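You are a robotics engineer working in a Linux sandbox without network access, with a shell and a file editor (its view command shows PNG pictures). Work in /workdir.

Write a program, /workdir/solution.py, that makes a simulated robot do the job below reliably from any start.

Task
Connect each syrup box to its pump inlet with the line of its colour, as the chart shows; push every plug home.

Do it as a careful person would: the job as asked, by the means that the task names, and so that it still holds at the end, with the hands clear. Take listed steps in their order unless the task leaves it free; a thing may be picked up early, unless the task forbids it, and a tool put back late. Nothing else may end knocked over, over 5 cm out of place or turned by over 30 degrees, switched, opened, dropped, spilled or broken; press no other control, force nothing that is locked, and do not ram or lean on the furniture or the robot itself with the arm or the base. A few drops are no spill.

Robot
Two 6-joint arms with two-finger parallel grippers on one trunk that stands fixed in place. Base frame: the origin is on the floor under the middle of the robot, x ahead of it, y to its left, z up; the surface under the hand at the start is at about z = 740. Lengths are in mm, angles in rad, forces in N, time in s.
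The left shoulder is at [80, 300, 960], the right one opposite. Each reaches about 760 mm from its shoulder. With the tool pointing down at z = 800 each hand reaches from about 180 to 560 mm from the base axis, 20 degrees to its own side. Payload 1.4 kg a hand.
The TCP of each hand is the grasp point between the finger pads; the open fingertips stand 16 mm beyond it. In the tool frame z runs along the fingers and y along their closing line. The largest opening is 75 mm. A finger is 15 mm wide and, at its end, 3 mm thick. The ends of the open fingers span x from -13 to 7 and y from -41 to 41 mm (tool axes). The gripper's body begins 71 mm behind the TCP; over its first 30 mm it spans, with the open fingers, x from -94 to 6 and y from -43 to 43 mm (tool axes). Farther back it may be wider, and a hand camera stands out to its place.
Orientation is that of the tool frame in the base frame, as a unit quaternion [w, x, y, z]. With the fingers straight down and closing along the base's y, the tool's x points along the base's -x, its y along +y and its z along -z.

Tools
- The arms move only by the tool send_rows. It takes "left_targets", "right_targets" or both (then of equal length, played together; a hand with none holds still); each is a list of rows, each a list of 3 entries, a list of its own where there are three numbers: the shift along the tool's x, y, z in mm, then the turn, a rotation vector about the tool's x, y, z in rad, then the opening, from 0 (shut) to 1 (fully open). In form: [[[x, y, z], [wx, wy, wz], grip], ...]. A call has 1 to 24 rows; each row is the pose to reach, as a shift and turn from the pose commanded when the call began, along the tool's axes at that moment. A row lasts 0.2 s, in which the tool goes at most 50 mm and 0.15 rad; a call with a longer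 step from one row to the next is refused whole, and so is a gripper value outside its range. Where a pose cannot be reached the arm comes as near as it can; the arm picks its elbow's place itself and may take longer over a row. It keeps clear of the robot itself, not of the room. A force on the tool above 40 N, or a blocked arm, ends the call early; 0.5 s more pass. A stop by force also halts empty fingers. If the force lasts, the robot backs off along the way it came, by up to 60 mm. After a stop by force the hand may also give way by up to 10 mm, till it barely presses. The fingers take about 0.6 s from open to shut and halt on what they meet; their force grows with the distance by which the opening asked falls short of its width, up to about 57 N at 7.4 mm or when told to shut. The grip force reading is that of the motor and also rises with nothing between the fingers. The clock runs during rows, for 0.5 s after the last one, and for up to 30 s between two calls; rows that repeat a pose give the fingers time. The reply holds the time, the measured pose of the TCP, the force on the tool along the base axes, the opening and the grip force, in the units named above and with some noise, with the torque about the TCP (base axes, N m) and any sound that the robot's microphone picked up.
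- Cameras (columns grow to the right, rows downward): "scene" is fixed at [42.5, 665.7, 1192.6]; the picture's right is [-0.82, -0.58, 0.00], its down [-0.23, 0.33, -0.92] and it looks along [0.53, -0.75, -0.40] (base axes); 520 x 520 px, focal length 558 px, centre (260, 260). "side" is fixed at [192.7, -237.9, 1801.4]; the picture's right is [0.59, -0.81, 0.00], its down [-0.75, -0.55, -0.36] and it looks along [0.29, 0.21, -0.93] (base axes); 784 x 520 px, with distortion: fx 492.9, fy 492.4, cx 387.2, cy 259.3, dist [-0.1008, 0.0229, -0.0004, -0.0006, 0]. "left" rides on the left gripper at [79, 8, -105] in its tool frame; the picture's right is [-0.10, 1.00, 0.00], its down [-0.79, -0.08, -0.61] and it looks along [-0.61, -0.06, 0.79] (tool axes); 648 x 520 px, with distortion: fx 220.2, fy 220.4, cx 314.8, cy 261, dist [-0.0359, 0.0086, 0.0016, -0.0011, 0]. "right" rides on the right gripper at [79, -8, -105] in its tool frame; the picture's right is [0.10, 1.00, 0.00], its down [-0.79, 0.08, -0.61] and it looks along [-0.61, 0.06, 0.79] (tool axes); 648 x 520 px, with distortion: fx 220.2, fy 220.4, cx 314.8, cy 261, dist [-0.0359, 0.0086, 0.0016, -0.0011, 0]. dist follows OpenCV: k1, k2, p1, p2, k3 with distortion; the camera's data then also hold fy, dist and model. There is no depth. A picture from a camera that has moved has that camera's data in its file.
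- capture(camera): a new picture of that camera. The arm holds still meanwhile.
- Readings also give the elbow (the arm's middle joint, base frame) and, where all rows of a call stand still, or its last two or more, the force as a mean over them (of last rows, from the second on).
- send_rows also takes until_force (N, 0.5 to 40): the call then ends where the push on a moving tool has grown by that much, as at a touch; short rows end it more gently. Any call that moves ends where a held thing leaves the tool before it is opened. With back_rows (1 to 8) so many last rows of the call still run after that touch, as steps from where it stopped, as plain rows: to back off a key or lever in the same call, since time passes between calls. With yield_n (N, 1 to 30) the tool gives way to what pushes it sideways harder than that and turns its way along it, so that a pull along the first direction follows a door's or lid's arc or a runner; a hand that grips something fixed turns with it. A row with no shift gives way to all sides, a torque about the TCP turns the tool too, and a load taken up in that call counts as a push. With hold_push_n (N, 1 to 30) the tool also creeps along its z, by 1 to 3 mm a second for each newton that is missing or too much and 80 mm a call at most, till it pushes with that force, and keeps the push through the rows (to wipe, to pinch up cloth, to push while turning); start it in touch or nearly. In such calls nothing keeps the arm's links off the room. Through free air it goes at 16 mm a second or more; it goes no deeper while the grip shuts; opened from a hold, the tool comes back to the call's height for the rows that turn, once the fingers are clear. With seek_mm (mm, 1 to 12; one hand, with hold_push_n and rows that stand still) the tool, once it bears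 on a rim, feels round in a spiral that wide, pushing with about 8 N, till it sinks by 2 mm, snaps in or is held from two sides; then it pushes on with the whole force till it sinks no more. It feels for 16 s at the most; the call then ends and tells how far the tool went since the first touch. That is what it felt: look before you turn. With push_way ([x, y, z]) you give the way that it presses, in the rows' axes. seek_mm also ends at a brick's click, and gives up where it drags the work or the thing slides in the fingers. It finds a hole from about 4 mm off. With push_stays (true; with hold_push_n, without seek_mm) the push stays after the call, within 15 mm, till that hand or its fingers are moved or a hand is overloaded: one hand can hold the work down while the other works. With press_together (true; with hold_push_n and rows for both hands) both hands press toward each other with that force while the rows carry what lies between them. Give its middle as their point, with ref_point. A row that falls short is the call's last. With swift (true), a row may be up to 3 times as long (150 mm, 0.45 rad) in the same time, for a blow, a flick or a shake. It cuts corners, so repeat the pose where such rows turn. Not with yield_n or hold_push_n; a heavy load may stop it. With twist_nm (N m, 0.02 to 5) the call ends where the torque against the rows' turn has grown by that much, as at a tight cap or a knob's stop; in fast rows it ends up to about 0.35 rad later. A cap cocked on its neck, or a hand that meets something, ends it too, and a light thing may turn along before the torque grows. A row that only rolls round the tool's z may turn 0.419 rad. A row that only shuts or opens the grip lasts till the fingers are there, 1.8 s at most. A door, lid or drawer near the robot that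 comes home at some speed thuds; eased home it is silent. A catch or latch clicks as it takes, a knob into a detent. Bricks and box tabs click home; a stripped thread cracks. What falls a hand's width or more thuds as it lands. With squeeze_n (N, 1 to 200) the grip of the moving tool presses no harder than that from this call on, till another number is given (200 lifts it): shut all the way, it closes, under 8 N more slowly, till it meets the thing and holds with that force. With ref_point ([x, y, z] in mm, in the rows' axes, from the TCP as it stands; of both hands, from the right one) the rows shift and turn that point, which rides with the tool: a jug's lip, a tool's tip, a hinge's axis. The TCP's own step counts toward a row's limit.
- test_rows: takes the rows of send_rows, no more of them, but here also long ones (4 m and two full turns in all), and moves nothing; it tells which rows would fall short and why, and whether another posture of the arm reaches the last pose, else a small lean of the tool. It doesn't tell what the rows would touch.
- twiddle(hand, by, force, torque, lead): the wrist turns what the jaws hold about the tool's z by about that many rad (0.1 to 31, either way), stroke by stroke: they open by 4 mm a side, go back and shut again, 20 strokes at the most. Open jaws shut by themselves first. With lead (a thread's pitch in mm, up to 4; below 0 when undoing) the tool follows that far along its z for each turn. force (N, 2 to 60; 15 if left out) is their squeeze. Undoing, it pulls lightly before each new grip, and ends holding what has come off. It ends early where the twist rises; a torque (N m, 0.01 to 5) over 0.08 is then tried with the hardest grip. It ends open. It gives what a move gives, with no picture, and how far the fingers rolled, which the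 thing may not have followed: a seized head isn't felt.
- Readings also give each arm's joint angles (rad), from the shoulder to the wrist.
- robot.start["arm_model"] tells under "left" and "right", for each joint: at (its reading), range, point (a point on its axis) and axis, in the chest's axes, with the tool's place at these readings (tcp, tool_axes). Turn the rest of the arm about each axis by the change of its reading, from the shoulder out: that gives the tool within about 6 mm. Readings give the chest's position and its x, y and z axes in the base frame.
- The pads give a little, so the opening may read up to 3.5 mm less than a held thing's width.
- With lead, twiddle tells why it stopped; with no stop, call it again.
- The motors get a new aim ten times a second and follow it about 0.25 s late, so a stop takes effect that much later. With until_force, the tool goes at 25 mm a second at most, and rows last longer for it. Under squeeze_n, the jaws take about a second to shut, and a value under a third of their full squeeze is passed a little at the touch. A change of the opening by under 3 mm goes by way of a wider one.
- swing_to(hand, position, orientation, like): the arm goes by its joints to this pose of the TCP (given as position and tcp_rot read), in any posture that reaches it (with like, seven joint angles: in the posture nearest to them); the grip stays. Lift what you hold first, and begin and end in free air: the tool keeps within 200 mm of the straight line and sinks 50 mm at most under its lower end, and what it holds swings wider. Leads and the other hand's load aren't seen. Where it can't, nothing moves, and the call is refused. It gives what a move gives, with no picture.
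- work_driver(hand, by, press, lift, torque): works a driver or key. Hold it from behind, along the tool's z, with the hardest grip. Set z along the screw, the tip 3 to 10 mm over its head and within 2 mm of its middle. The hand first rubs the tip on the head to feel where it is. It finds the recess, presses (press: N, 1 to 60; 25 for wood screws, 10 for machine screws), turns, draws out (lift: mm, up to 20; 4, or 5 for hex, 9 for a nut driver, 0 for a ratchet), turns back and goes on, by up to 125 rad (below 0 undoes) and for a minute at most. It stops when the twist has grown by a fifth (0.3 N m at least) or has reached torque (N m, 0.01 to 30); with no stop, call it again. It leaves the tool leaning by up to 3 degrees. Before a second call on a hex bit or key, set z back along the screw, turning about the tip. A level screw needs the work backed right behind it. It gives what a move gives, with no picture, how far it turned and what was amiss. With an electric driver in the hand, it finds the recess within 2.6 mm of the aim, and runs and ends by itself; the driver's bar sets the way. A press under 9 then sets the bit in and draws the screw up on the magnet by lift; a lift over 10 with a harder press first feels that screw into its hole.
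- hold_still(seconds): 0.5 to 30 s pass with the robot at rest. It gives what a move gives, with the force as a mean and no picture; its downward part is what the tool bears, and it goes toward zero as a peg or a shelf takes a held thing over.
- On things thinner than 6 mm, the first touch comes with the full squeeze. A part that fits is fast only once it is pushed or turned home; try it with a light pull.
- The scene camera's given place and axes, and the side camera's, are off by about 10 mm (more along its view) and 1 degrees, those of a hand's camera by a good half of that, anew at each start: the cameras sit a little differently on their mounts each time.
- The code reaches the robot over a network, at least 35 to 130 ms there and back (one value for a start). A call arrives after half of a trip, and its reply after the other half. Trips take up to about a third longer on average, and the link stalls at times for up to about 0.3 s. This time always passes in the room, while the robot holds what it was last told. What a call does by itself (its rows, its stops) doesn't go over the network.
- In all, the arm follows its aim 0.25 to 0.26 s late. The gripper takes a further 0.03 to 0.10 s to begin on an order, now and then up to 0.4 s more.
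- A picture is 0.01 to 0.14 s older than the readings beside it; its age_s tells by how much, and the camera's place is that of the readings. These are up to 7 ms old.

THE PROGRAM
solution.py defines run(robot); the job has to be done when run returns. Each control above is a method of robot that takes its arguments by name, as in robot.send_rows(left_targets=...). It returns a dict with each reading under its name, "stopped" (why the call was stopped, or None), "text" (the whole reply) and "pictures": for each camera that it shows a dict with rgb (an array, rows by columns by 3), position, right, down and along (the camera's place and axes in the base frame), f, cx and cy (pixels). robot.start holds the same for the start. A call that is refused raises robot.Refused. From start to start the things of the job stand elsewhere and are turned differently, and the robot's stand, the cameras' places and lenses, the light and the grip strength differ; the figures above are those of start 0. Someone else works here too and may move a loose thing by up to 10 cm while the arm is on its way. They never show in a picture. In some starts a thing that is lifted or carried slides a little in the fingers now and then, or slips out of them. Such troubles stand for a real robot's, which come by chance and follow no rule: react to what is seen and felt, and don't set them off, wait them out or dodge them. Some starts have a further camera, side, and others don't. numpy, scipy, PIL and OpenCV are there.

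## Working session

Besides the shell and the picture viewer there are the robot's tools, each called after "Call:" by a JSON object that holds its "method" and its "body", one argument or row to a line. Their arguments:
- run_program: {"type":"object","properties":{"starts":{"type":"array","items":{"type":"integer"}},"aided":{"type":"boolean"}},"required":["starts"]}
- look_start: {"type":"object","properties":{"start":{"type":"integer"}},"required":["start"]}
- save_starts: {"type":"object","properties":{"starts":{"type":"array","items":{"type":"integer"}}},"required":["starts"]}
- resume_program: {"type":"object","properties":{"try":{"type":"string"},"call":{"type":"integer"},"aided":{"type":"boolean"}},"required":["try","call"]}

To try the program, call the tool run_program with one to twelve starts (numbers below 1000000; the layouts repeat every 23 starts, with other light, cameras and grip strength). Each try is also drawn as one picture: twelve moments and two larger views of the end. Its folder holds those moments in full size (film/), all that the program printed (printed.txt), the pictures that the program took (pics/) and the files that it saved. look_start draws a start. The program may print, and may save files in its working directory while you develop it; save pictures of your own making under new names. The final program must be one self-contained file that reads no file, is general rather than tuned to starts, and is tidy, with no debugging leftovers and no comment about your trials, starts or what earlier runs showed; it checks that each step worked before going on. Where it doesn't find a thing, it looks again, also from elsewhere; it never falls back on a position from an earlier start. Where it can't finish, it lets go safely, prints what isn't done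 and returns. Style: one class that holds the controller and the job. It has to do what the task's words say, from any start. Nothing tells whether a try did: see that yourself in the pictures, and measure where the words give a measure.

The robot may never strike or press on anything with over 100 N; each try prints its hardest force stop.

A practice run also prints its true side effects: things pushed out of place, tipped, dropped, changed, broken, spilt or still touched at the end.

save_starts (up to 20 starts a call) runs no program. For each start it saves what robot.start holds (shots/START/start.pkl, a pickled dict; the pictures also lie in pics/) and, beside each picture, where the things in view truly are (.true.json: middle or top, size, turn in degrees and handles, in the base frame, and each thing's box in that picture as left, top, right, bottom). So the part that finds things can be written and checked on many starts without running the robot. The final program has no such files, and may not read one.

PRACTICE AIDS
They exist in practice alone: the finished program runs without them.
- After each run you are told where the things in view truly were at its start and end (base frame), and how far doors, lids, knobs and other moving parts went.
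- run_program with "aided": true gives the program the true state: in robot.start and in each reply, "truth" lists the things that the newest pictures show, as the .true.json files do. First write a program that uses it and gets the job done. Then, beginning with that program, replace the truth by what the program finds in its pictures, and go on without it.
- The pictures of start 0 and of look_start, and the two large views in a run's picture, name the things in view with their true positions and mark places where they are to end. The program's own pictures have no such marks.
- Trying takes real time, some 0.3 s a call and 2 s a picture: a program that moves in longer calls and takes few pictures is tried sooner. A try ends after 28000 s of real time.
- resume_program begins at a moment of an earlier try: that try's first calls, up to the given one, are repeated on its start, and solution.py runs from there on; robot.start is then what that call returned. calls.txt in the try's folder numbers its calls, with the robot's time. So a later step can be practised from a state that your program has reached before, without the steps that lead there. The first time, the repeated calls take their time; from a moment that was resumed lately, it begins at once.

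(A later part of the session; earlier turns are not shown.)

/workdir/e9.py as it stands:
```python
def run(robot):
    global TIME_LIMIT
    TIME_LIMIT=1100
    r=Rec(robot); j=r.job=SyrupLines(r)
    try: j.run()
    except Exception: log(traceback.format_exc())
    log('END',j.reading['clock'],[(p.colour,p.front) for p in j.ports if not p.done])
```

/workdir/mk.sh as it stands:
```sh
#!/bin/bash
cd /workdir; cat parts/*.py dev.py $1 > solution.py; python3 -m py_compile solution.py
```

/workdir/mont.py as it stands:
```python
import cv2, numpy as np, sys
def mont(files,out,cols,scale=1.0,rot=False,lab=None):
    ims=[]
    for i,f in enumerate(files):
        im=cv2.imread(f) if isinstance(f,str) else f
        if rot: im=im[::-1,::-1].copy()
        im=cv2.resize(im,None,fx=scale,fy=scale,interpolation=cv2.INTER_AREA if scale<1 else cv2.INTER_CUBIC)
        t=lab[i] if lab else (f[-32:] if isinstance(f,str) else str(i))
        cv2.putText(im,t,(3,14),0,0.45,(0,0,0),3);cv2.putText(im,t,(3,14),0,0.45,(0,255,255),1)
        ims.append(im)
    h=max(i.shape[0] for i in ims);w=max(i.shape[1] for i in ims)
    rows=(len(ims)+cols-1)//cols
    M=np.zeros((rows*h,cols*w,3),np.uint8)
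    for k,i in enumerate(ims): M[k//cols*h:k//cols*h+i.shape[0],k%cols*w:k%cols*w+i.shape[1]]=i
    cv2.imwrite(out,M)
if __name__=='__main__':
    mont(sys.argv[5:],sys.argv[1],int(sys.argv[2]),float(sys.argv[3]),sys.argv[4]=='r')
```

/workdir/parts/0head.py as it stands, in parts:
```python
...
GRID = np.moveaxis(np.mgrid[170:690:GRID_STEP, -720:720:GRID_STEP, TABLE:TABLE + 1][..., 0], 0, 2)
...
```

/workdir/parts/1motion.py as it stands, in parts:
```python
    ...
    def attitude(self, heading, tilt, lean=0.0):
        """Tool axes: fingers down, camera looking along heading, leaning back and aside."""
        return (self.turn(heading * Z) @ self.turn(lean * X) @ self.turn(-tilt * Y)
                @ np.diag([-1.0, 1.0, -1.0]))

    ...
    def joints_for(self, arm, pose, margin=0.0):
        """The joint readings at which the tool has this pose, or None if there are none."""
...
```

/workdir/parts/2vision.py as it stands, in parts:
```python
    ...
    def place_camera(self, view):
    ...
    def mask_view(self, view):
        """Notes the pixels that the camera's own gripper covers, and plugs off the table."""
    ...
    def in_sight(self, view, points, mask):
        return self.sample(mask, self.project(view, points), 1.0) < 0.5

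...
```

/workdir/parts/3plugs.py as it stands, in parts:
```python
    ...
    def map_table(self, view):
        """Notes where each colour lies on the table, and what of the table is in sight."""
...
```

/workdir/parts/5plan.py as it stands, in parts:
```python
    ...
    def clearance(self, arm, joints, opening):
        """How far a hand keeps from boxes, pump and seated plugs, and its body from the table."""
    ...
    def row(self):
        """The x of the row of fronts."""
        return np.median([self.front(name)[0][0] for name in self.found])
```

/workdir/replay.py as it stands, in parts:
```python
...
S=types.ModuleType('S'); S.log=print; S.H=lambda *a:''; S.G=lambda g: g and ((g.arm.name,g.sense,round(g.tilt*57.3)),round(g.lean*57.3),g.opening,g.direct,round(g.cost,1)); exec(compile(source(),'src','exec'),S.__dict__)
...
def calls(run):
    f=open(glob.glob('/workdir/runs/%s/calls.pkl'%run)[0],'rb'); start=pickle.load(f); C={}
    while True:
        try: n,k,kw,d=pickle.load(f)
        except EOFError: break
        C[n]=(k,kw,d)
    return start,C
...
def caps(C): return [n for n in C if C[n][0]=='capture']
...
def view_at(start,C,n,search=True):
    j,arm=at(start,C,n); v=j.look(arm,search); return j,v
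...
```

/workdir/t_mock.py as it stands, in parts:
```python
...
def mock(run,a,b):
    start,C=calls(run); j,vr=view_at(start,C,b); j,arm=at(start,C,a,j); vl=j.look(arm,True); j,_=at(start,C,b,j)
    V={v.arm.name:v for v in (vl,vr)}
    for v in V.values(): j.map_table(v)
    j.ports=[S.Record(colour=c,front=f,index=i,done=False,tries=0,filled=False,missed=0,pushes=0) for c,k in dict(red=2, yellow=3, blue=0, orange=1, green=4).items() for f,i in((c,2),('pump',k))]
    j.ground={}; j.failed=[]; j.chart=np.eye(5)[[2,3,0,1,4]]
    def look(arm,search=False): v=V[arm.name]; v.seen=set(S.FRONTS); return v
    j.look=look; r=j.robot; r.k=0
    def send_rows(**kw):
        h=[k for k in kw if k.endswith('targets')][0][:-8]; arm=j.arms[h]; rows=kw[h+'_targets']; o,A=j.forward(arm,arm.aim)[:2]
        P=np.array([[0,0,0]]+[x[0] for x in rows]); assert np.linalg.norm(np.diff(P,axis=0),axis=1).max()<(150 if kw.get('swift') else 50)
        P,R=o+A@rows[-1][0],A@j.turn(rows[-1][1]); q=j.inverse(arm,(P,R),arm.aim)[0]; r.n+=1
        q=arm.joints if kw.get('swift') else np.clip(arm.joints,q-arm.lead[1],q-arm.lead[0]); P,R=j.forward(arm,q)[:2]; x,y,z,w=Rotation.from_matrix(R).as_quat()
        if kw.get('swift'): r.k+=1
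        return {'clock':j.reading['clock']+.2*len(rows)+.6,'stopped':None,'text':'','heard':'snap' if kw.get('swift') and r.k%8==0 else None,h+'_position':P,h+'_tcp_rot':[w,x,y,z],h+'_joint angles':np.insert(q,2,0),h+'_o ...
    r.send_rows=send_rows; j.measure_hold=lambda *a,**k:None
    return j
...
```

```bash
cd /workdir && python3 - <<'E'
s=open('t_mock.py').read()
s=s.replace("kw.get('swift')","kw.get('hold_push_n')").replace("(150 if kw.get('hold_push_n') else 50)","50").replace("r.k%8==0","r.k%2==0")
s=s.replace("r.send_rows=send_rows;","r.send_rows=send_rows; r.swing_to=lambda **kw:{'stopped':None,'text':'','heard':None};")
open('t_mock.py','w').write(s)
E
timeout 550 python3 t_mock.py 2>&1 | cut -c1-200 | head -120
```

```text
   ? red pump [ 367. -159.  749.] -84 1.41 (('left', 1, 40), 0, 33, True, 0.0) 0.0
   ? red red [319. 435. 749.] 84 1.32 (('left', 1, 40), 0, 33, True, 0.0) 18.2
   ? yellow pump [ 448. -344.  749.] -97 1.35 (('right', 1, 40), 20, 35, True, 1.1) -0.5
   ? yellow yellow [480. 252. 749.] 85 1.3 (('left', 1, 40), -20, 35, True, 1.1) 9.7
   ? blue blue [ 298. -152.  749.] -96 1.41 (('left', 1, 40), 0, 33, True, 0.0) 5.7
   ? blue pump [410. 433. 749.] 78 1.4 (('left', 1, 40), 0, 33, True, 0.0) 4.0
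   ? orange pump [467. 388. 749.] 89 1.36 (('left', 1, 40), -10, 33, True, 0.3) -1.2
   ? orange orange [ 487. -211.  749.] -88 1.16 None 16.1
   ? green green [ 329. -257.  749.] -88 1.4 (('right', 1, 40), 0, 35, True, 0.4) 15.6
   ? green pump [292. 341. 749.] 93 1.37 (('left', 1, 40), 0, 33, True, 0.0) -4.6
T 2.259141445159912
HANDLE 2 35.6 green pump (('left', 1, 40), 0, 33, True, 0.0)
 look_for 3 0.34 [(array([0., 0., 0.]), 93, np.float64(1.37), np.float64(0.75))]
  hoses 12.0
  clasp 6 (('left', 1, 40), 0, 26.0, True, 0.0) 5.5 [ 0.  0. -0.] width 16.5
 present 8 True [503.71 104.76  -0.02] 
  gap 11 10 True [-11.    0.    1.6] [ 0.  0. -0.  0.  0.  0.]
  gap 5 11 True [-5.   0.   1.6] [ 0.  0. -0.  0.  0.  0.]
 INSERT FAILED 28
T 2.6451499462127686
TUG 31 orange [ 486.83 -210.99  748.96] (array([464., -50., 740.]), 'left', 0.4, 0.3)
  hose -3 0.87
  width 16.5 [-122.52   59.46   -3.29]
T 4.686110496520996
TUG 49 red [ 364. -172.  740.] (array([ 366., -124.,  740.]), 'left', 0.4, 0)
  hose 0 0.28
 look_for 56 0.0 [(array([0., 0., 0.]), -97, np.float64(1.35), np.float64(0.7))]
  clasp 59 (('right', 1, 40), 20, 35, True, np.float64(1.1)) -3.0 [-0.13  0.04  0.07] width 16.5
 set_down 60 (array([ 411.65, -380.  ,  749.  ]), -90) 16.5
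T 0.23517680168151855
HANDLE 64 151.5999999999998 yellow pump push_home
  at 0.125 [-19.48   2.26  -1.49]
[np.True_, np.True_][np.True_, np.True_][np.True_, np.True_][np.True_, np.True_][np.True_, np.True_]Not done: red line not home in its box; red line not home in the pump; yellow line not home in its b
   ? red red [423. 112. 749.] 92 1.45 (('left', 1, 40), 0, 39, True, 0.9) 17.5
   ? red pump [ 436. -488.  749.] -84 1.33 (('right', 1, 40), 0, 33, True, 0.0) 0.0
   ? yellow yellow [510. 183. 749.] 91 1.41 (('left', 1, 40), -10, 35, True, 0.8) 13.3
   ? yellow pump [ 507. -418.  749.] -87 1.37 (('right', 1, 40), 10, 33, True, 0.3) -1.2
   ? blue pump [368.  80. 749.] 92 1.41 (('right', 1, 40), 0, 33, True, 0.0) -2.5
   ? blue blue [ 382. -522.  749.] -89 1.38 (('right', 1, 40), 0, 33, True, 0.0) 8.9
   ? orange pump [465. 207. 749.] 88 1.43 (('left', 1, 40), 0, 35, True, 0.4) 0.4
   ? orange orange [ 452. -393.  749.] -93 1.28 (('right', 1, 40), 0, 33, True, 0.0) 20.7
   ? green pump [411. 230. 749.] 85 1.43 (('left', 1, 25), 0, 33, False, 3.5) 1.0
   ? green green [ 533. -334.  749.] -58 1.33 (('right', 1, 40), 20, 26, True, 1.2) 16.9
T 1.6984999179840088
HANDLE 2 35.800000000000004 blue pump (('right', 1, 40), 0, 33, True, 0.0)
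 look_for 4 0.11 [(array([ 0.21, -3.25, -0.06]), 90, np.float64(1.32), np.float64(0.65))]
  clasp 7 (('right', 1, 40), 0, 33, True, 0.0) -3.0 [-0.01  0.01 -0.02] width 16.5
 present 9 True [555.71 -44.46  -0.01] 
  gap 11 11 True [-11.     0.     1.61] [ 0.    0.01 -0.02  0.02  0.    0.  ]
  gap 5 12 True [-5.    0.    1.61] [ 0.    0.01 -0.02  0.01  0.    0.  ]
 INSERT FAILED 24
T 2.099555492401123
TUG 27 orange [ 452.29 -393.42  748.92] (array([ 456., -152.,  740.]), 'right', 0.0, 0)
  hose 1 0.68
  width 16.5 [-28.99  59.96  -2.21]
T 3.5627682209014893
TUG 40 red [418. 126. 740.] (array([428.,  76., 740.]), 'left', 0.0, 0)
  hose 2 0.69
  width 16.5 [ 14.1  -59.25   0.  ]
 look_for 56 0.0 [(array([0., 0., 0.]), 91, np.float64(1.41), np.float64(0.81))]
  clasp 59 (('left', 1, 40), -10, 35, True, np.float64(0.8)) -3.0 [-0.04  0.01 -0.02] width 16.5
 set_down 60 (array([442.63, 280.  , 749.  ]), 90) 16.5
T 0.3560605049133301
HANDLE 64 156.9999999999998 yellow yellow push_home
  at 0.0 [-2.    0.02  0.  ]
[np.True_, np.True_][np.True_, np.True_][np.True_, np.True_][np.True_, np.True_][np.True_, np.True_]Not done: red line not home in its box; red line not home in the pump; yellow line not home in its b
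```

```bash
cd /workdir && cat t_cov.py; cat top.py; ls runs | tail -30
```

```text
from replay import *
start,C=calls('013_start0'); j,arm=at(start,C,caps(C)[14]); arm=j.arms['left']; j.state[:26]=0; arm.slack*=0
for tilt,lean in ((40,0),(40,-20),(40,20),(10,0)):
  print('tilt',tilt,'lean',lean)
  for x in (510,450,390,330,280):
    o=[]
    for y in (550,400,250,100,-50,-180):
        ok=[h for h in range(-180,180,10) if j.joints_for(arm,j.grasp_pose(S.Record(centre=np.array([x,y,749.]),axis=j.level(h*S.DEG)),S.Record(sense=1,tilt=tilt*S.DEG,lean=lean*S.DEG,skew=0),0),0.02) is not None]
        runs=np.split(ok,np.flatnonzero(np.diff(ok)>10)+1) if ok else []
        o.append('%-20s'%(','.join('%d..%d'%(r[0],r[-1]) for r in runs)))
    print(x,*o)
print(arm.limits)
from replay import *
import re
run=sys.argv[1]; s,C=calls(run); cs=caps(C); a,b=int(sys.argv[2]),int(sys.argv[3])
hs=[int(m) for m in re.findall(r'^(?:HANDLE|TUG) (\d+)',open('runs/'+run+'/log.txt').read(),re.M)]+[cs[-1]]
ims=[];lab=[]
G=np.moveaxis(np.mgrid[640:190:-1.5,480:-480:-1.5,744:745][...,0],0,2)
for n in hs:
    if not a<=n<=b: continue
    two=[c for c in cs if c<=n][-2:]; im=np.zeros(G.shape,'f4')
    for c in two:
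        j,v=view_at(s,C,c); t=j.sample(v.rgb,j.project(v,G)); m=v.arm.side*G[...,1]>0; im[m]=t[m]
    ims.append(im[:,:,::-1].clip(0,255).astype('u1').copy()); lab.append(str(n))
mont(ims,'tmp/a.jpg',3,1,lab=lab)
013_start0
013_start1
013_start3
013_start4
014_start0
015_start1
015_start10
015_start14
015_start15
015_start16
015_start19
015_start2
015_start5
015_start6
015_start7
015_start8
015_start9
016_start11
016_start12
016_start13
016_start17
016_start18
016_start20
016_start21
016_start22
016_start23
016_start26
016_start27
016_start33
017_start13
```

```bash
cd /workdir && cat > t_out.py <<'E'
from replay import *
ims=[];lab=[]
for run in ['016_start11','016_start26']:
    start,C=calls(run); cs=caps(C)
    for k,o in enumerate(S.OUTLOOKS):
        cov=np.zeros(S.GRID.shape[:2]+(3,),'u1')
        for h in ('left','right'):
            n=[c for c in cs[14:] if C[c][1]['camera']==h and C[c][2].get(h+'_opening',75)>70][0]
            j,v=view_at(start,C,n); arm=v.arm
            x,y,z,hd,t=j.row()+o[0],*o[1:]
            q=j.joints_for(arm,(np.array([x,arm.side*y,z],float),j.attitude(arm.side*hd*S.DEG,t*S.DEG)))
            print(run,k,h,round(j.row()),q, q is not None and j.clearance(arm,q,75))
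            if q is None: continue
            v.joints=q; v.opening=75; j.place_camera(v); j.mask_view(v); j.map_table(v)
            G=S.GRID+9*S.Z; m=j.in_sight(v,G,v.blocked); d=np.linalg.norm(G-v.eye,axis=2)
            cov[...,1 if h=='left' else 2]=m*np.clip(255-(d-250)*0.5,40,255)
        cov[int((j.row()-170)/2),:,0]=255; cov[int((j.row()-260-170)/2),:,0]=255; cov[:,::50,0]=200
        ims.append(cov[::-1,::-1].copy()); lab.append('%s %d'%(run,k))
mont(ims,'tmp/a.jpg',3,0.8,lab=lab)
E
python3 t_out.py
```

```text
016_start11 0 left 479 [-0.09 -0.06  2.09  0.85  1.54 -0.04] 128.7420662424133
016_start11 0 right 479 [-0.06 -0.07  2.08  0.82  1.58 -0.05] 144.86629715191052
016_start11 1 left 479 [0.4  0.2  1.67 1.1  1.59 0.27] 136.4749822930835
016_start11 1 right 479 [0.43 0.19 1.67 1.07 1.63 0.26] 133.84610018923797
016_start11 2 left 479 [-0.44  0.11  1.85  0.97  1.44 -0.55] 126.88536363854476
016_start11 2 right 479 [-0.41  0.1   1.84  0.94  1.48 -0.57] 131.16289201372712
016_start26 0 left 551 [-0.08  0.21  1.81  0.97  1.55 -0.06] 116.53738292909192
016_start26 0 right 550 [-0.04  0.2   1.81  0.92  1.52 -0.08] 144.32217989241886
016_start26 1 left 551 [0.32 0.47 1.33 1.28 1.59 0.16] 112.68536075802488
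016_start26 1 right 550 [0.37 0.45 1.32 1.23 1.55 0.14] 135.7925898649824
016_start26 2 left 551 [-0.37  0.37  1.55  1.12  1.46 -0.52] 124.11127359263743
016_start26 2 right 550 [-0.33  0.35  1.55  1.07  1.43 -0.54] 126.82343353480786
```

View /workdir/tmp/a.jpg

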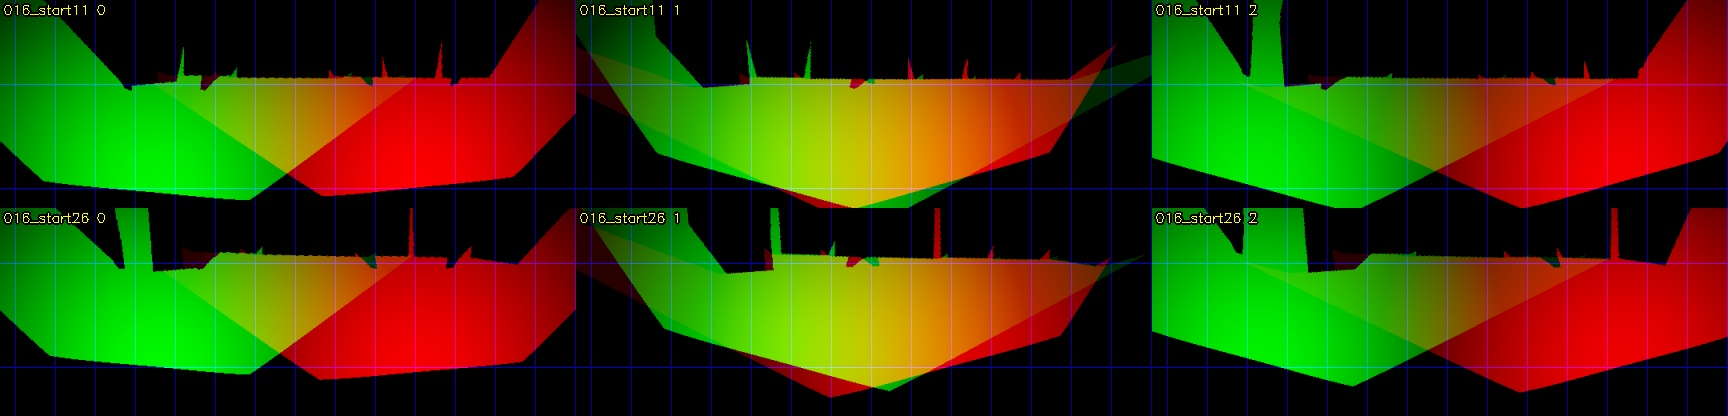

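```bash
cd /workdir && rm -rf tmp/parts018 && cp -r parts tmp/parts018 && ./mk.sh e9.py
```

```text
(no output)
```

Call:
{"method": "run_program", "body": {
  "starts": [34,46,41,50,49,36,40,45,56,24,25,28]
}}

```text
start 34: the program ran to its end; ended at 680 s after 435 calls; force stops 1, the hardest at 40 N; side effects: none; picture: runs/018_start34/film.png
truly, at the start (base frame, mm): red line middle [367.0, -65.0, 744.0]; red plug middle [368.0, 237.0, 749.0], turned 179.0 degrees; red plug middle [368.0, -367.0, 749.0], turned 1.0 degrees; yellow line middle [425.0, -110.0, 744.0]; yellow plug middle [420.0, 193.0, 749.0], turned 1.0 degrees; yellow plug middle [429.0, -411.0, 749.0], turned -180.0 degrees; blue line middle [271.0, -15.0, 744.0]; blue plug middle [271.0, 287.0, 749.0], turned 8.0 degrees; blue plug middle [272.0, -317.0, 749.0], turned 3.0 degrees; orange line middle [398.0, 24.0, 744.0]; orange plug middle [389.0, 326.0, 749.0], turned 2.0 degrees; orange plug middle [404.0, -278.0, 749.0], turned -179.0 degrees; green line middle [312.0, -4.0, 744.0]; green plug middle [310.0, 298.0, 749.0], turned 180.0 degrees; green plug middle [314.0, -306.0, 749.0], turned 1.0 degrees; tonic syrup box middle [570.0, -185.0, 807.0], turned -90.0 degrees
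truly, at the end (base frame, mm): red line middle [387.0, 103.0, 767.0]; red plug middle [471.0, 337.0, 785.0], turned 97.0 degrees; red plug middle [483.0, 12.0, 785.0], turned 90.0 degrees; yellow line middle [411.0, 47.0, 764.0]; yellow plug middle [483.0, 210.0, 785.0], turned 90.0 degrees; yellow plug middle [483.0, -34.0, 785.0], turned -91.0 degrees; blue line middle [360.0, -4.0, 762.0]; blue plug middle [483.0, 104.0, 785.0], turned -90.0 degrees; blue plug middle [483.0, -185.0, 785.0], turned -91.0 degrees; orange line middle [381.0, -84.0, 761.0]; orange plug middle [483.0, 58.0, 785.0], turned -90.0 degrees; orange plug middle [483.0, -310.0, 785.0], turned -90.0 degrees; green line middle [370.0, -221.0, 760.0]; green plug middle [483.0, -80.0, 785.0], turned 87.0 degrees; green plug middle [483.0, -435.0, 785.0], turned -99.0 degrees; cola syrup box middle [558.0, 346.0, 807.0], turned -84.0 degrees
Every plug snapped home.

start 46: the program ran to its end; ended at 899 s after 544 calls; force stops 0; side effects: none; picture: runs/018_start46/film.png
truly, at the start (base frame, mm): red line middle [415.0, -178.0, 744.0]; red plug middle [417.0, 124.0, 749.0], turned 179.0 degrees; red plug middle [415.0, -480.0, 749.0], turned 0.0 degrees; yellow line middle [448.0, -157.0, 747.0]; yellow plug middle [480.0, 135.0, 749.0], turned -13.0 degrees; yellow plug middle [472.0, -451.0, 749.0], turned -180.0 degrees; blue line middle [329.0, -71.0, 744.0]; blue plug middle [328.0, 231.0, 749.0], turned 8.0 degrees; blue plug middle [330.0, -373.0, 749.0], turned 3.0 degrees; orange line middle [494.0, -58.0, 744.0]; orange plug middle [497.0, 243.0, 749.0], turned 2.0 degrees; orange plug middle [463.0, -357.0, 749.0], turned -26.0 degrees; green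 line middle [480.0, -22.0, 745.0]; green plug middle [445.0, 275.0, 749.0], turned -1.0 degrees; green plug middle [512.0, -319.0, 749.0], turned -174.0 degrees; tonic syrup box middle [620.0, -235.0, 807.0], turned -90.0 degrees
truly, at the end (base frame, mm): red line middle [415.0, 83.0, 760.0]; red plug middle [533.0, 289.0, 785.0], turned -90.0 degrees; red plug middle [533.0, -38.0, 785.0], turned -92.0 degrees; yellow line middle [442.0, -45.0, 773.0]; yellow plug middle [533.0, 159.0, 785.0], turned 92.0 degrees; yellow plug middle [533.0, -84.0, 785.0], turned -90.0 degrees; blue line middle [409.0, -111.0, 766.0]; blue plug middle [533.0, 54.0, 785.0], turned -89.0 degrees; blue plug middle [533.0, -235.0, 785.0], turned -91.0 degrees; orange line middle [425.0, -172.0, 758.0]; orange plug middle [533.0, 8.0, 785.0], turned 90.0 degrees; orange plug middle [533.0, -360.0, 785.0], turned -90.0 degrees; green line middle [453.0, -244.0, 771.0]; green plug middle [533.0, -130.0, 785.0], turned -91.0 degrees; green plug middle [533.0, -485.0, 785.0], turned 90.0 degrees; cola syrup box middle [621.0, 289.0, 807.0], turned -90.0 degrees
Every plug snapped home.

start 41: the program ran to its end; ended at 1130 s after 679 calls; force stops 0; side effects: none; picture: runs/018_start41/film.png
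truly, at the start (base frame, mm): red line middle [376.0, -122.0, 746.0]; red plug middle [357.0, 178.0, 750.0], turned -3.0 degrees; red plug middle [395.0, -423.0, 749.0], turned -178.0 degrees; yellow line middle [453.0, -104.0, 744.0]; yellow plug middle [460.0, 198.0, 749.0], turned -1.0 degrees; yellow plug middle [443.0, -406.0, 749.0], turned 178.0 degrees; blue line middle [286.0, -64.0, 744.0]; blue plug middle [293.0, 238.0, 749.0], turned 6.0 degrees; blue plug middle [280.0, -366.0, 749.0], turned 1.0 degrees; orange line middle [415.0, 49.0, 744.0]; orange plug middle [429.0, 351.0, 749.0], turned -4.0 degrees; orange plug middle [438.0, -249.0, 749.0], turned -165.0 degrees; green line middle [360.0, -26.0, 745.0]; green plug middle [387.0, 274.0, 749.0], turned 173.0 degrees; green plug middle [341.0, -326.0, 749.0], turned -5.0 degrees; tonic syrup box middle [570.0, -185.0, 807.0], turned -90.0 degrees
truly, at the end (base frame, mm): red line middle [396.0, 113.0, 782.0]; red plug middle [481.0, 339.0, 785.0], turned 92.0 degrees; red plug middle [483.0, 12.0, 785.0], turned -94.0 degrees; yellow line middle [407.0, 12.0, 764.0]; yellow plug middle [483.0, 210.0, 785.0], turned 90.0 degrees; yellow plug middle [483.0, -34.0, 785.0], turned 93.0 degrees; blue line middle [399.0, -29.0, 780.0]; blue plug middle [483.0, 104.0, 785.0], turned -87.0 degrees; blue plug middle [483.0, -185.0, 785.0], turned -91.0 degrees; orange line middle [357.0, -122.0, 756.0]; orange plug middle [483.0, 58.0, 785.0], turned 87.0 degrees; orange plug middle [483.0, -310.0, 785.0], turned 92.0 degrees; green line middle [406.0, -190.0, 771.0]; green plug middle [483.0, -79.0, 785.0], turned 92.0 degrees; green plug middle [475.0, -442.0, 785.0], turned -103.0 degrees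; mango syrup box middle [571.0, -310.0, 807.0], turned -90.0 degrees
Every plug snapped home.

start 50: the program ran to its end; ended at 701 s after 455 calls; force stops 1, the hardest at 40 N; side effects: none; picture: runs/018_start50/film.png
truly, at the start (base frame, mm): red line middle [375.0, -137.0, 744.0]; red plug middle [369.0, 165.0, 749.0], turned -179.0 degrees; red plug middle [383.0, -439.0, 749.0], turned 2.0 degrees; yellow line middle [443.0, -114.0, 744.0]; yellow plug middle [433.0, 189.0, 749.0], turned 2.0 degrees; yellow plug middle [452.0, -415.0, 749.0], turned -179.0 degrees; blue line middle [278.0, -60.0, 744.0]; blue plug middle [286.0, 242.0, 749.0], turned 6.0 degrees; blue plug middle [271.0, -362.0, 749.0], turned 1.0 degrees; orange line middle [404.0, -25.0, 744.0]; orange plug middle [403.0, 278.0, 749.0], turned 1.0 degrees; orange plug middle [403.0, -326.0, 749.0], turned 179.0 degrees; green line middle [346.0, -55.0, 744.0]; green plug middle [348.0, 248.0, 749.0], turned 179.0 degrees; green plug middle [344.0, -356.0, 749.0], turned 0.0 degrees; lemon syrup box middle [542.0, 210.0, 807.0], turned -91.0 degrees
truly, at the end (base frame, mm): red line middle [340.0, 160.0, 761.0]; red plug middle [476.0, 341.0, 785.0], turned 100.0 degrees; red plug middle [483.0, 12.0, 785.0], turned 92.0 degrees; yellow line middle [374.0, 18.0, 769.0]; yellow plug middle [475.0, 213.0, 785.0], turned -92.0 degrees; yellow plug middle [483.0, -34.0, 785.0], turned 91.0 degrees; blue line middle [341.0, -22.0, 761.0]; blue plug middle [483.0, 104.0, 785.0], turned -89.0 degrees; blue plug middle [483.0, -185.0, 785.0], turned -91.0 degrees; orange line middle [378.0, -88.0, 762.0]; orange plug middle [483.0, 58.0, 785.0],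 turned 89.0 degrees; orange plug middle [483.0, -310.0, 785.0], turned -90.0 degrees; green line middle [351.0, -256.0, 761.0]; green plug middle [483.0, -80.0, 785.0], turned 89.0 degrees; green plug middle [483.0, -435.0, 785.0], turned 90.0 degrees; cola syrup box middle [563.0, 356.0, 807.0], turned -80.0 degrees
Every plug snapped home.

start 49: the program ran to its end; ended at 777 s after 486 calls; force stops 3, the hardest at 40 N; side effects: none; picture: runs/018_start49/film.png
truly, at the start (base frame, mm): red line middle [420.0, -184.0, 744.0]; red plug middle [411.0, 118.0, 749.0], turned -178.0 degrees; red plug middle [432.0, -485.0, 749.0], turned 3.0 degrees; yellow line middle [500.0, -112.0, 744.0]; yellow plug middle [497.0, 190.0, 749.0], turned 1.0 degrees; yellow plug middle [502.0, -414.0, 749.0], turned 180.0 degrees; blue line middle [363.0, -218.0, 744.0]; blue plug middle [356.0, 84.0, 749.0], turned -179.0 degrees; blue plug middle [377.0, -520.0, 749.0], turned 4.0 degrees; orange line middle [450.0, -88.0, 744.0]; orange plug middle [451.0, 214.0, 749.0], turned 0.0 degrees; orange plug middle [447.0, -390.0, 749.0], turned 179.0 degrees; green line middle [414.0, -59.0, 746.0]; green plug middle [397.0, 236.0, 749.0], turned 178.0 degrees; green plug middle [527.0, -329.0, 749.0], turned 29.0 degrees; tonic syrup box middle [620.0, -235.0, 807.0], turned -90.0 degrees
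truly, at the end (base frame, mm): red line middle [426.0, 60.0, 763.0]; red plug middle [512.0, 288.0, 785.0], turned -83.0 degrees; red plug middle [533.0, -37.0, 785.0], turned 91.0 degrees; yellow line middle [475.0, -25.0, 758.0]; yellow plug middle [533.0, 160.0, 785.0], turned -103.0 degrees; yellow plug middle [533.0, -83.0, 785.0], turned 93.0 degrees; blue line middle [418.0, -118.0, 761.0]; blue plug middle [533.0, 55.0, 785.0], turned -88.0 degrees; blue plug middle [533.0, -235.0, 785.0], turned -88.0 degrees; orange line middle [408.0, -167.0, 755.0]; orange plug middle [533.0, 9.0, 785.0], turned -88.0 degrees; orange plug middle [533.0, -360.0, 785.0], turned -91.0 degrees; green line middle [453.0, -248.0, 771.0]; green plug middle [533.0, -129.0, 785.0], turned -90.0 degrees; green plug middle [526.0, -489.0, 784.0], turned 82.0 degrees; cola syrup box middle [599.0, 299.0, 807.0], turned -84.0 degrees
Every plug snapped home.

start 36: the program ran to its end; ended at 550 s after 363 calls; force stops 0; side effects: none; picture: runs/018_start36/film.png
truly, at the start (base frame, mm): red line middle [367.0, -65.0, 744.0]; red plug middle [368.0, 237.0, 749.0], turned 179.0 degrees; red plug middle [368.0, -367.0, 749.0], turned 1.0 degrees; yellow line middle [460.0, -113.0, 744.0]; yellow plug middle [457.0, 190.0, 749.0], turned 1.0 degrees; yellow plug middle [461.0, -414.0, 749.0], turned 180.0 degrees; blue line middle [295.0, -65.0, 744.0]; blue plug middle [295.0, 237.0, 749.0], turned 6.0 degrees; blue plug middle [295.0, -367.0, 749.0], turned 2.0 degrees; orange line middle [427.0, 29.0, 744.0]; orange plug middle [452.0, 330.0, 749.0], turned -5.0 degrees; orange plug middle [399.0, -271.0, 749.0], turned 174.0 degrees; green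 line middle [326.0, 33.0, 744.0]; green plug middle [327.0, 336.0, 749.0], turned 179.0 degrees; green plug middle [327.0, -268.0, 749.0], turned 1.0 degrees; tonic syrup box middle [570.0, -185.0, 807.0], turned -90.0 degrees
truly, at the end (base frame, mm): red line middle [383.0, 112.0, 768.0]; red plug middle [483.0, 335.0, 785.0], turned -90.0 degrees; red plug middle [483.0, 12.0, 785.0], turned -90.0 degrees; yellow line middle [386.0, 12.0, 770.0]; yellow plug middle [483.0, 210.0, 785.0], turned 90.0 degrees; yellow plug middle [483.0, -34.0, 785.0], turned 90.0 degrees; blue line middle [341.0, -28.0, 758.0]; blue plug middle [483.0, 104.0, 785.0], turned -90.0 degrees; blue plug middle [483.0, -185.0, 785.0], turned -91.0 degrees; orange line middle [370.0, -97.0, 758.0]; orange plug middle [483.0, 58.0, 785.0], turned 87.0 degrees; orange plug middle [483.0, -310.0, 785.0], turned -89.0 degrees; green line middle [372.0, -215.0, 764.0]; green plug middle [483.0, -80.0, 785.0], turned 89.0 degrees; green plug middle [483.0, -435.0, 785.0], turned -90.0 degrees; mango syrup box middle [571.0, -310.0, 807.0], turned -90.0 degrees
Every plug snapped home.

start 40: the program ran to its end; ended at 556 s after 356 calls; force stops 0; side effects: none; picture: runs/018_start40/film.png
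truly, at the start (base frame, mm): red line middle [417.0, 35.0, 744.0]; red plug middle [419.0, 337.0, 749.0], turned 179.0 degrees; red plug middle [418.0, -267.0, 749.0], turned 1.0 degrees; yellow line middle [488.0, 40.0, 744.0]; yellow plug middle [487.0, 342.0, 749.0], turned 1.0 degrees; yellow plug middle [487.0, -262.0, 749.0], turned 179.0 degrees; blue line middle [329.0, 4.0, 744.0]; blue plug middle [321.0, 306.0, 749.0], turned 9.0 degrees; blue plug middle [338.0, -298.0, 749.0], turned 4.0 degrees; orange line middle [456.0, 123.0, 744.0]; orange plug middle [443.0, 425.0, 749.0], turned 3.0 degrees; orange plug middle [465.0, -179.0, 749.0], turned -178.0 degrees; green line middle [373.0, 112.0, 744.0]; green plug middle [356.0, 414.0, 749.0], turned -177.0 degrees; green plug middle [390.0, -189.0, 749.0], turned 4.0 degrees; syrup pump unit middle [620.0, 112.0, 800.0], turned -90.0 degrees
truly, at the end (base frame, mm): red line middle [437.0, 205.0, 763.0]; red plug middle [527.0, 433.0, 785.0], turned -89.0 degrees; red plug middle [533.0, 112.0, 785.0], turned 89.0 degrees; yellow line middle [402.0, 141.0, 760.0]; yellow plug middle [533.0, 310.0, 785.0], turned -92.0 degrees; yellow plug middle [533.0, 66.0, 785.0], turned 89.0 degrees; blue line middle [407.0, 95.0, 761.0]; blue plug middle [533.0, 204.0, 785.0], turned -89.0 degrees; blue plug middle [533.0, -85.0, 785.0], turned -91.0 degrees; orange line middle [444.0, 26.0, 763.0]; orange plug middle [533.0, 158.0, 785.0], turned -90.0 degrees; orange plug middle [533.0, -210.0, 785.0], turned -90.0 degrees; green line middle [423.0, -113.0, 763.0]; green plug middle [533.0, 21.0, 785.0], turned 88.0 degrees; green plug middle [528.0, -340.0, 785.0], turned -96.0 degrees; ginger syrup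 box middle [616.0, -349.0, 807.0], turned -95.0 degrees
Every plug snapped home.

start 45: the program ran to its end; ended at 863 s after 539 calls; force stops 2, the hardest at 42 N; side effects: none; picture: runs/018_start45/film.png
truly, at the start (base frame, mm): red line middle [367.0, 85.0, 744.0]; red plug middle [368.0, 387.0, 749.0], turned 179.0 degrees; red plug middle [368.0, -217.0, 749.0], turned 1.0 degrees; yellow line middle [455.0, 106.0, 744.0]; yellow plug middle [447.0, 409.0, 749.0], turned 2.0 degrees; yellow plug middle [461.0, -195.0, 749.0], turned -179.0 degrees; blue line middle [293.0, 120.0, 744.0]; blue plug middle [291.0, 422.0, 749.0], turned 8.0 degrees; blue plug middle [295.0, -182.0, 749.0], turned 3.0 degrees; orange line middle [406.0, 89.0, 744.0]; orange plug middle [404.0, 391.0, 749.0], turned 1.0 degrees; orange plug middle [406.0, -213.0, 749.0], turned 180.0 degrees; green line middle [332.0, 208.0, 744.0]; green plug middle [341.0, 510.0, 749.0], turned 178.0 degrees; green plug middle [323.0, -93.0, 749.0], turned -1.0 degrees; ginger syrup box middle [567.0, -295.0, 807.0], turned -91.0 degrees
truly, at the end (base frame, mm): red line middle [406.0, 259.0, 763.0]; red plug middle [482.0, 491.0, 785.0], turned 91.0 degrees; red plug middle [483.0, 162.0, 785.0], turned 90.0 degrees; yellow line middle [383.0, 173.0, 767.0]; yellow plug middle [483.0, 360.0, 785.0], turned 91.0 degrees; yellow plug middle [483.0, 116.0, 785.0], turned 92.0 degrees; blue line middle [369.0, 52.0, 761.0]; blue plug middle [483.0, 254.0, 785.0], turned -83.0 degrees; blue plug middle [483.0, -35.0, 785.0], turned -91.0 degrees; orange line middle [402.0, -20.0, 759.0]; orange plug middle [482.0, 209.0, 785.0], turned 88.0 degrees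; orange plug middle [475.0, -190.0, 785.0], turned -79.0 degrees; green line middle [366.0, -80.0, 763.0]; green plug middle [483.0, 71.0, 785.0], turned 89.0 degrees; green plug middle [483.0, -296.0, 785.0], turned -91.0 degrees; ginger syrup box middle [571.0, -296.0, 807.0], turned -90.0 degrees
Every plug snapped home.

start 56: the program ran to its end; ended at 577 s after 389 calls; force stops 2, the hardest at 42 N; side effects: none; picture: runs/018_start56/film.png
truly, at the start (base frame, mm): red line middle [366.0, -116.0, 746.0]; red plug middle [368.0, 186.0, 749.0], turned 179.0 degrees; red plug middle [368.0, -417.0, 749.0], turned 1.0 degrees; yellow line middle [454.0, -116.0, 744.0]; yellow plug middle [452.0, 186.0, 749.0], turned 1.0 degrees; yellow plug middle [453.0, -418.0, 749.0], turned 180.0 degrees; blue line middle [282.0, -171.0, 744.0]; blue plug middle [289.0, 131.0, 749.0], turned 6.0 degrees; blue plug middle [274.0, -473.0, 749.0], turned 1.0 degrees; orange line middle [412.0, -64.0, 744.0]; orange plug middle [413.0, 238.0, 749.0], turned 0.0 degrees; orange plug middle [409.0, -366.0, 749.0], turned 179.0 degrees; green line middle [381.0, -211.0, 744.0]; green plug middle [333.0, 86.0, 749.0], turned -172.0 degrees; green plug middle [417.0, -509.0, 749.0], turned 9.0 degrees; tonic syrup box middle [570.0, -235.0, 807.0], turned -90.0 degrees
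truly, at the end (base frame, mm): red line middle [391.0, 60.0, 764.0]; red plug middle [483.0, 290.0, 785.0], turned -91.0 degrees; red plug middle [483.0, -37.0, 785.0], turned -90.0 degrees; yellow line middle [353.0, -2.0, 759.0]; yellow plug middle [483.0, 160.0, 785.0], turned 91.0 degrees; yellow plug middle [483.0, -83.0, 785.0], turned 101.0 degrees; blue line middle [355.0, -61.0, 762.0]; blue plug middle [483.0, 55.0, 785.0], turned -79.0 degrees; blue plug middle [483.0, -235.0, 785.0], turned -91.0 degrees; orange line middle [384.0, -131.0, 762.0]; orange plug middle [483.0, 9.0, 785.0], turned -89.0 degrees; orange plug middle [483.0, -360.0, 785.0], turned 93.0 degrees; green line middle [354.0, -301.0, 758.0]; green plug middle [483.0, -129.0, 785.0], turned 90.0 degrees; green plug middle [483.0, -485.0, 785.0], turned -91.0 degrees; mango syrup box middle [571.0, -360.0, 807.0], turned -90.0 degrees
Every plug snapped home.

start 24: the program ran to its end; ended at 607 s after 385 calls; force stops 0; side effects: none; picture: runs/018_start24/film.png
truly, at the start (base frame, mm): red line middle [416.0, 26.0, 744.0]; red plug middle [420.0, 324.0, 749.0], turned 165.0 degrees; red plug middle [383.0, -270.0, 749.0], turned -17.0 degrees; yellow line middle [496.0, 115.0, 744.0]; yellow plug middle [492.0, 418.0, 749.0], turned 1.0 degrees; yellow plug middle [498.0, -186.0, 749.0], turned -180.0 degrees; blue line middle [331.0, 138.0, 744.0]; blue plug middle [324.0, 440.0, 749.0], turned 9.0 degrees; blue plug middle [338.0, -164.0, 749.0], turned 4.0 degrees; orange line middle [433.0, 233.0, 744.0]; orange plug middle [417.0, 535.0, 749.0], turned 3.0 degrees; orange plug middle [446.0, -69.0, 749.0], turned -178.0 degrees; green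 line middle [421.0, 135.0, 747.0]; green plug middle [398.0, 429.0, 749.0], turned 170.0 degrees; green plug middle [528.0, -144.0, 749.0], turned 18.0 degrees; ginger syrup box middle [617.0, -295.0, 807.0], turned -91.0 degrees
truly, at the end (base frame, mm): red line middle [395.0, 309.0, 760.0]; red plug middle [532.0, 485.0, 785.0], turned -96.0 degrees; red plug middle [533.0, 162.0, 785.0], turned -91.0 degrees; yellow line middle [481.0, 165.0, 758.0]; yellow plug middle [532.0, 360.0, 785.0], turned 84.0 degrees; yellow plug middle [533.0, 116.0, 785.0], turned 100.0 degrees; blue line middle [419.0, 57.0, 762.0]; blue plug middle [533.0, 254.0, 785.0], turned -43.0 degrees; blue plug middle [533.0, -35.0, 785.0], turned -90.0 degrees; orange line middle [441.0, 54.0, 759.0]; orange plug middle [533.0, 208.0, 785.0], turned -91.0 degrees; orange plug middle [533.0, -160.0, 785.0], turned 90.0 degrees; green line middle [456.0, -59.0, 770.0]; green plug middle [533.0, 71.0, 785.0], turned -90.0 degrees; green plug middle [532.0, -293.0, 785.0], turned 88.0 degrees; lemon syrup box middle [621.0, 360.0, 807.0], turned -90.0 degrees
Every plug snapped home.

start 25: the program ran to its end; ended at 563 s after 355 calls; force stops 0; side effects: none; picture: runs/018_start25/film.png
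truly, at the start (base frame, mm): red line middle [415.0, -122.0, 746.0]; red plug middle [417.0, 175.0, 749.0], turned -163.0 degrees; red plug middle [395.0, -420.0, 749.0], turned -1.0 degrees; yellow line middle [503.0, -36.0, 744.0]; yellow plug middle [497.0, 266.0, 749.0], turned 1.0 degrees; yellow plug middle [508.0, -338.0, 749.0], turned -180.0 degrees; blue line middle [335.0, -65.0, 744.0]; blue plug middle [336.0, 237.0, 749.0], turned 7.0 degrees; blue plug middle [335.0, -367.0, 749.0], turned 2.0 degrees; orange line middle [443.0, 65.0, 744.0]; orange plug middle [447.0, 368.0, 749.0], turned -1.0 degrees; orange plug middle [435.0, -236.0, 749.0], turned 171.0 degrees; green line middle [408.0, -94.0, 744.0]; green plug middle [372.0, 204.0, 749.0], turned 1.0 degrees; green plug middle [441.0, -391.0, 749.0], turned 7.0 degrees; tonic syrup box middle [620.0, -185.0, 807.0], turned -90.0 degrees
truly, at the end (base frame, mm): red line middle [399.0, 143.0, 763.0]; red plug middle [529.0, 337.0, 785.0], turned 99.0 degrees; red plug middle [533.0, 12.0, 785.0], turned 91.0 degrees; yellow line middle [409.0, 39.0, 758.0]; yellow plug middle [533.0, 210.0, 785.0], turned 91.0 degrees; yellow plug middle [533.0, -34.0, 785.0], turned 93.0 degrees; blue line middle [389.0, -41.0, 759.0]; blue plug middle [533.0, 104.0, 785.0], turned -88.0 degrees; blue plug middle [533.0, -185.0, 785.0], turned -90.0 degrees; orange line middle [419.0, -92.0, 760.0]; orange plug middle [533.0, 58.0, 785.0], turned 84.0 degrees; orange plug middle [533.0, -310.0, 785.0], turned -91.0 degrees; green line middle [400.0, -245.0, 758.0]; green plug middle [533.0, -80.0, 785.0], turned -90.0 degrees; green plug middle [527.0, -436.0, 784.0], turned -117.0 degrees; cola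 syrup box middle [617.0, 344.0, 807.0], turned -86.0 degrees
Every plug snapped home.

start 28: the program ran to its end; ended at 674 s after 419 calls; force stops 2, the hardest at 40 N; side effects: none; picture: runs/018_start28/film.png
truly, at the start (base frame, mm): red line middle [395.0, -163.0, 744.0]; red plug middle [366.0, 138.0, 749.0], turned -175.0 degrees; red plug middle [426.0, -463.0, 749.0], turned 6.0 degrees; yellow line middle [443.0, -70.0, 744.0]; yellow plug middle [438.0, 232.0, 749.0], turned 1.0 degrees; yellow plug middle [446.0, -372.0, 749.0], turned -180.0 degrees; blue line middle [283.0, -40.0, 744.0]; blue plug middle [280.0, 262.0, 749.0], turned 8.0 degrees; blue plug middle [287.0, -342.0, 749.0], turned 3.0 degrees; orange line middle [408.0, 7.0, 744.0]; orange plug middle [399.0, 309.0, 749.0], turned 2.0 degrees; orange plug middle [413.0, -295.0, 749.0], turned -179.0 degrees; green line middle [333.0, 9.0, 744.0]; green plug middle [331.0, 311.0, 749.0], turned -180.0 degrees; green plug middle [337.0, -293.0, 749.0], turned 1.0 degrees; tonic syrup box middle [570.0, -185.0, 807.0], turned -90.0 degrees
truly, at the end (base frame, mm): red line middle [351.0, 153.0, 760.0]; red plug middle [482.0, 343.0, 785.0], turned -89.0 degrees; red plug middle [483.0, 12.0, 785.0], turned 92.0 degrees; yellow line middle [371.0, 153.0, 762.0]; yellow plug middle [476.0, 235.0, 785.0], turned 81.0 degrees; yellow plug middle [483.0, -33.0, 785.0], turned 91.0 degrees; blue line middle [377.0, -11.0, 764.0]; blue plug middle [483.0, 104.0, 785.0], turned 68.0 degrees; blue plug middle [483.0, -185.0, 785.0], turned -92.0 degrees; orange line middle [373.0, -90.0, 759.0]; orange plug middle [483.0, 59.0, 785.0], turned 89.0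 degrees; orange plug middle [483.0, -310.0, 785.0], turned -91.0 degrees; green line middle [351.0, -255.0, 758.0]; green plug middle [483.0, -80.0, 785.0], turned -78.0 degrees; green plug middle [483.0, -435.0, 785.0], turned -89.0 degrees; mango syrup box middle [571.0, -310.0, 807.0], turned -90.0 degrees
Every plug snapped home.
```

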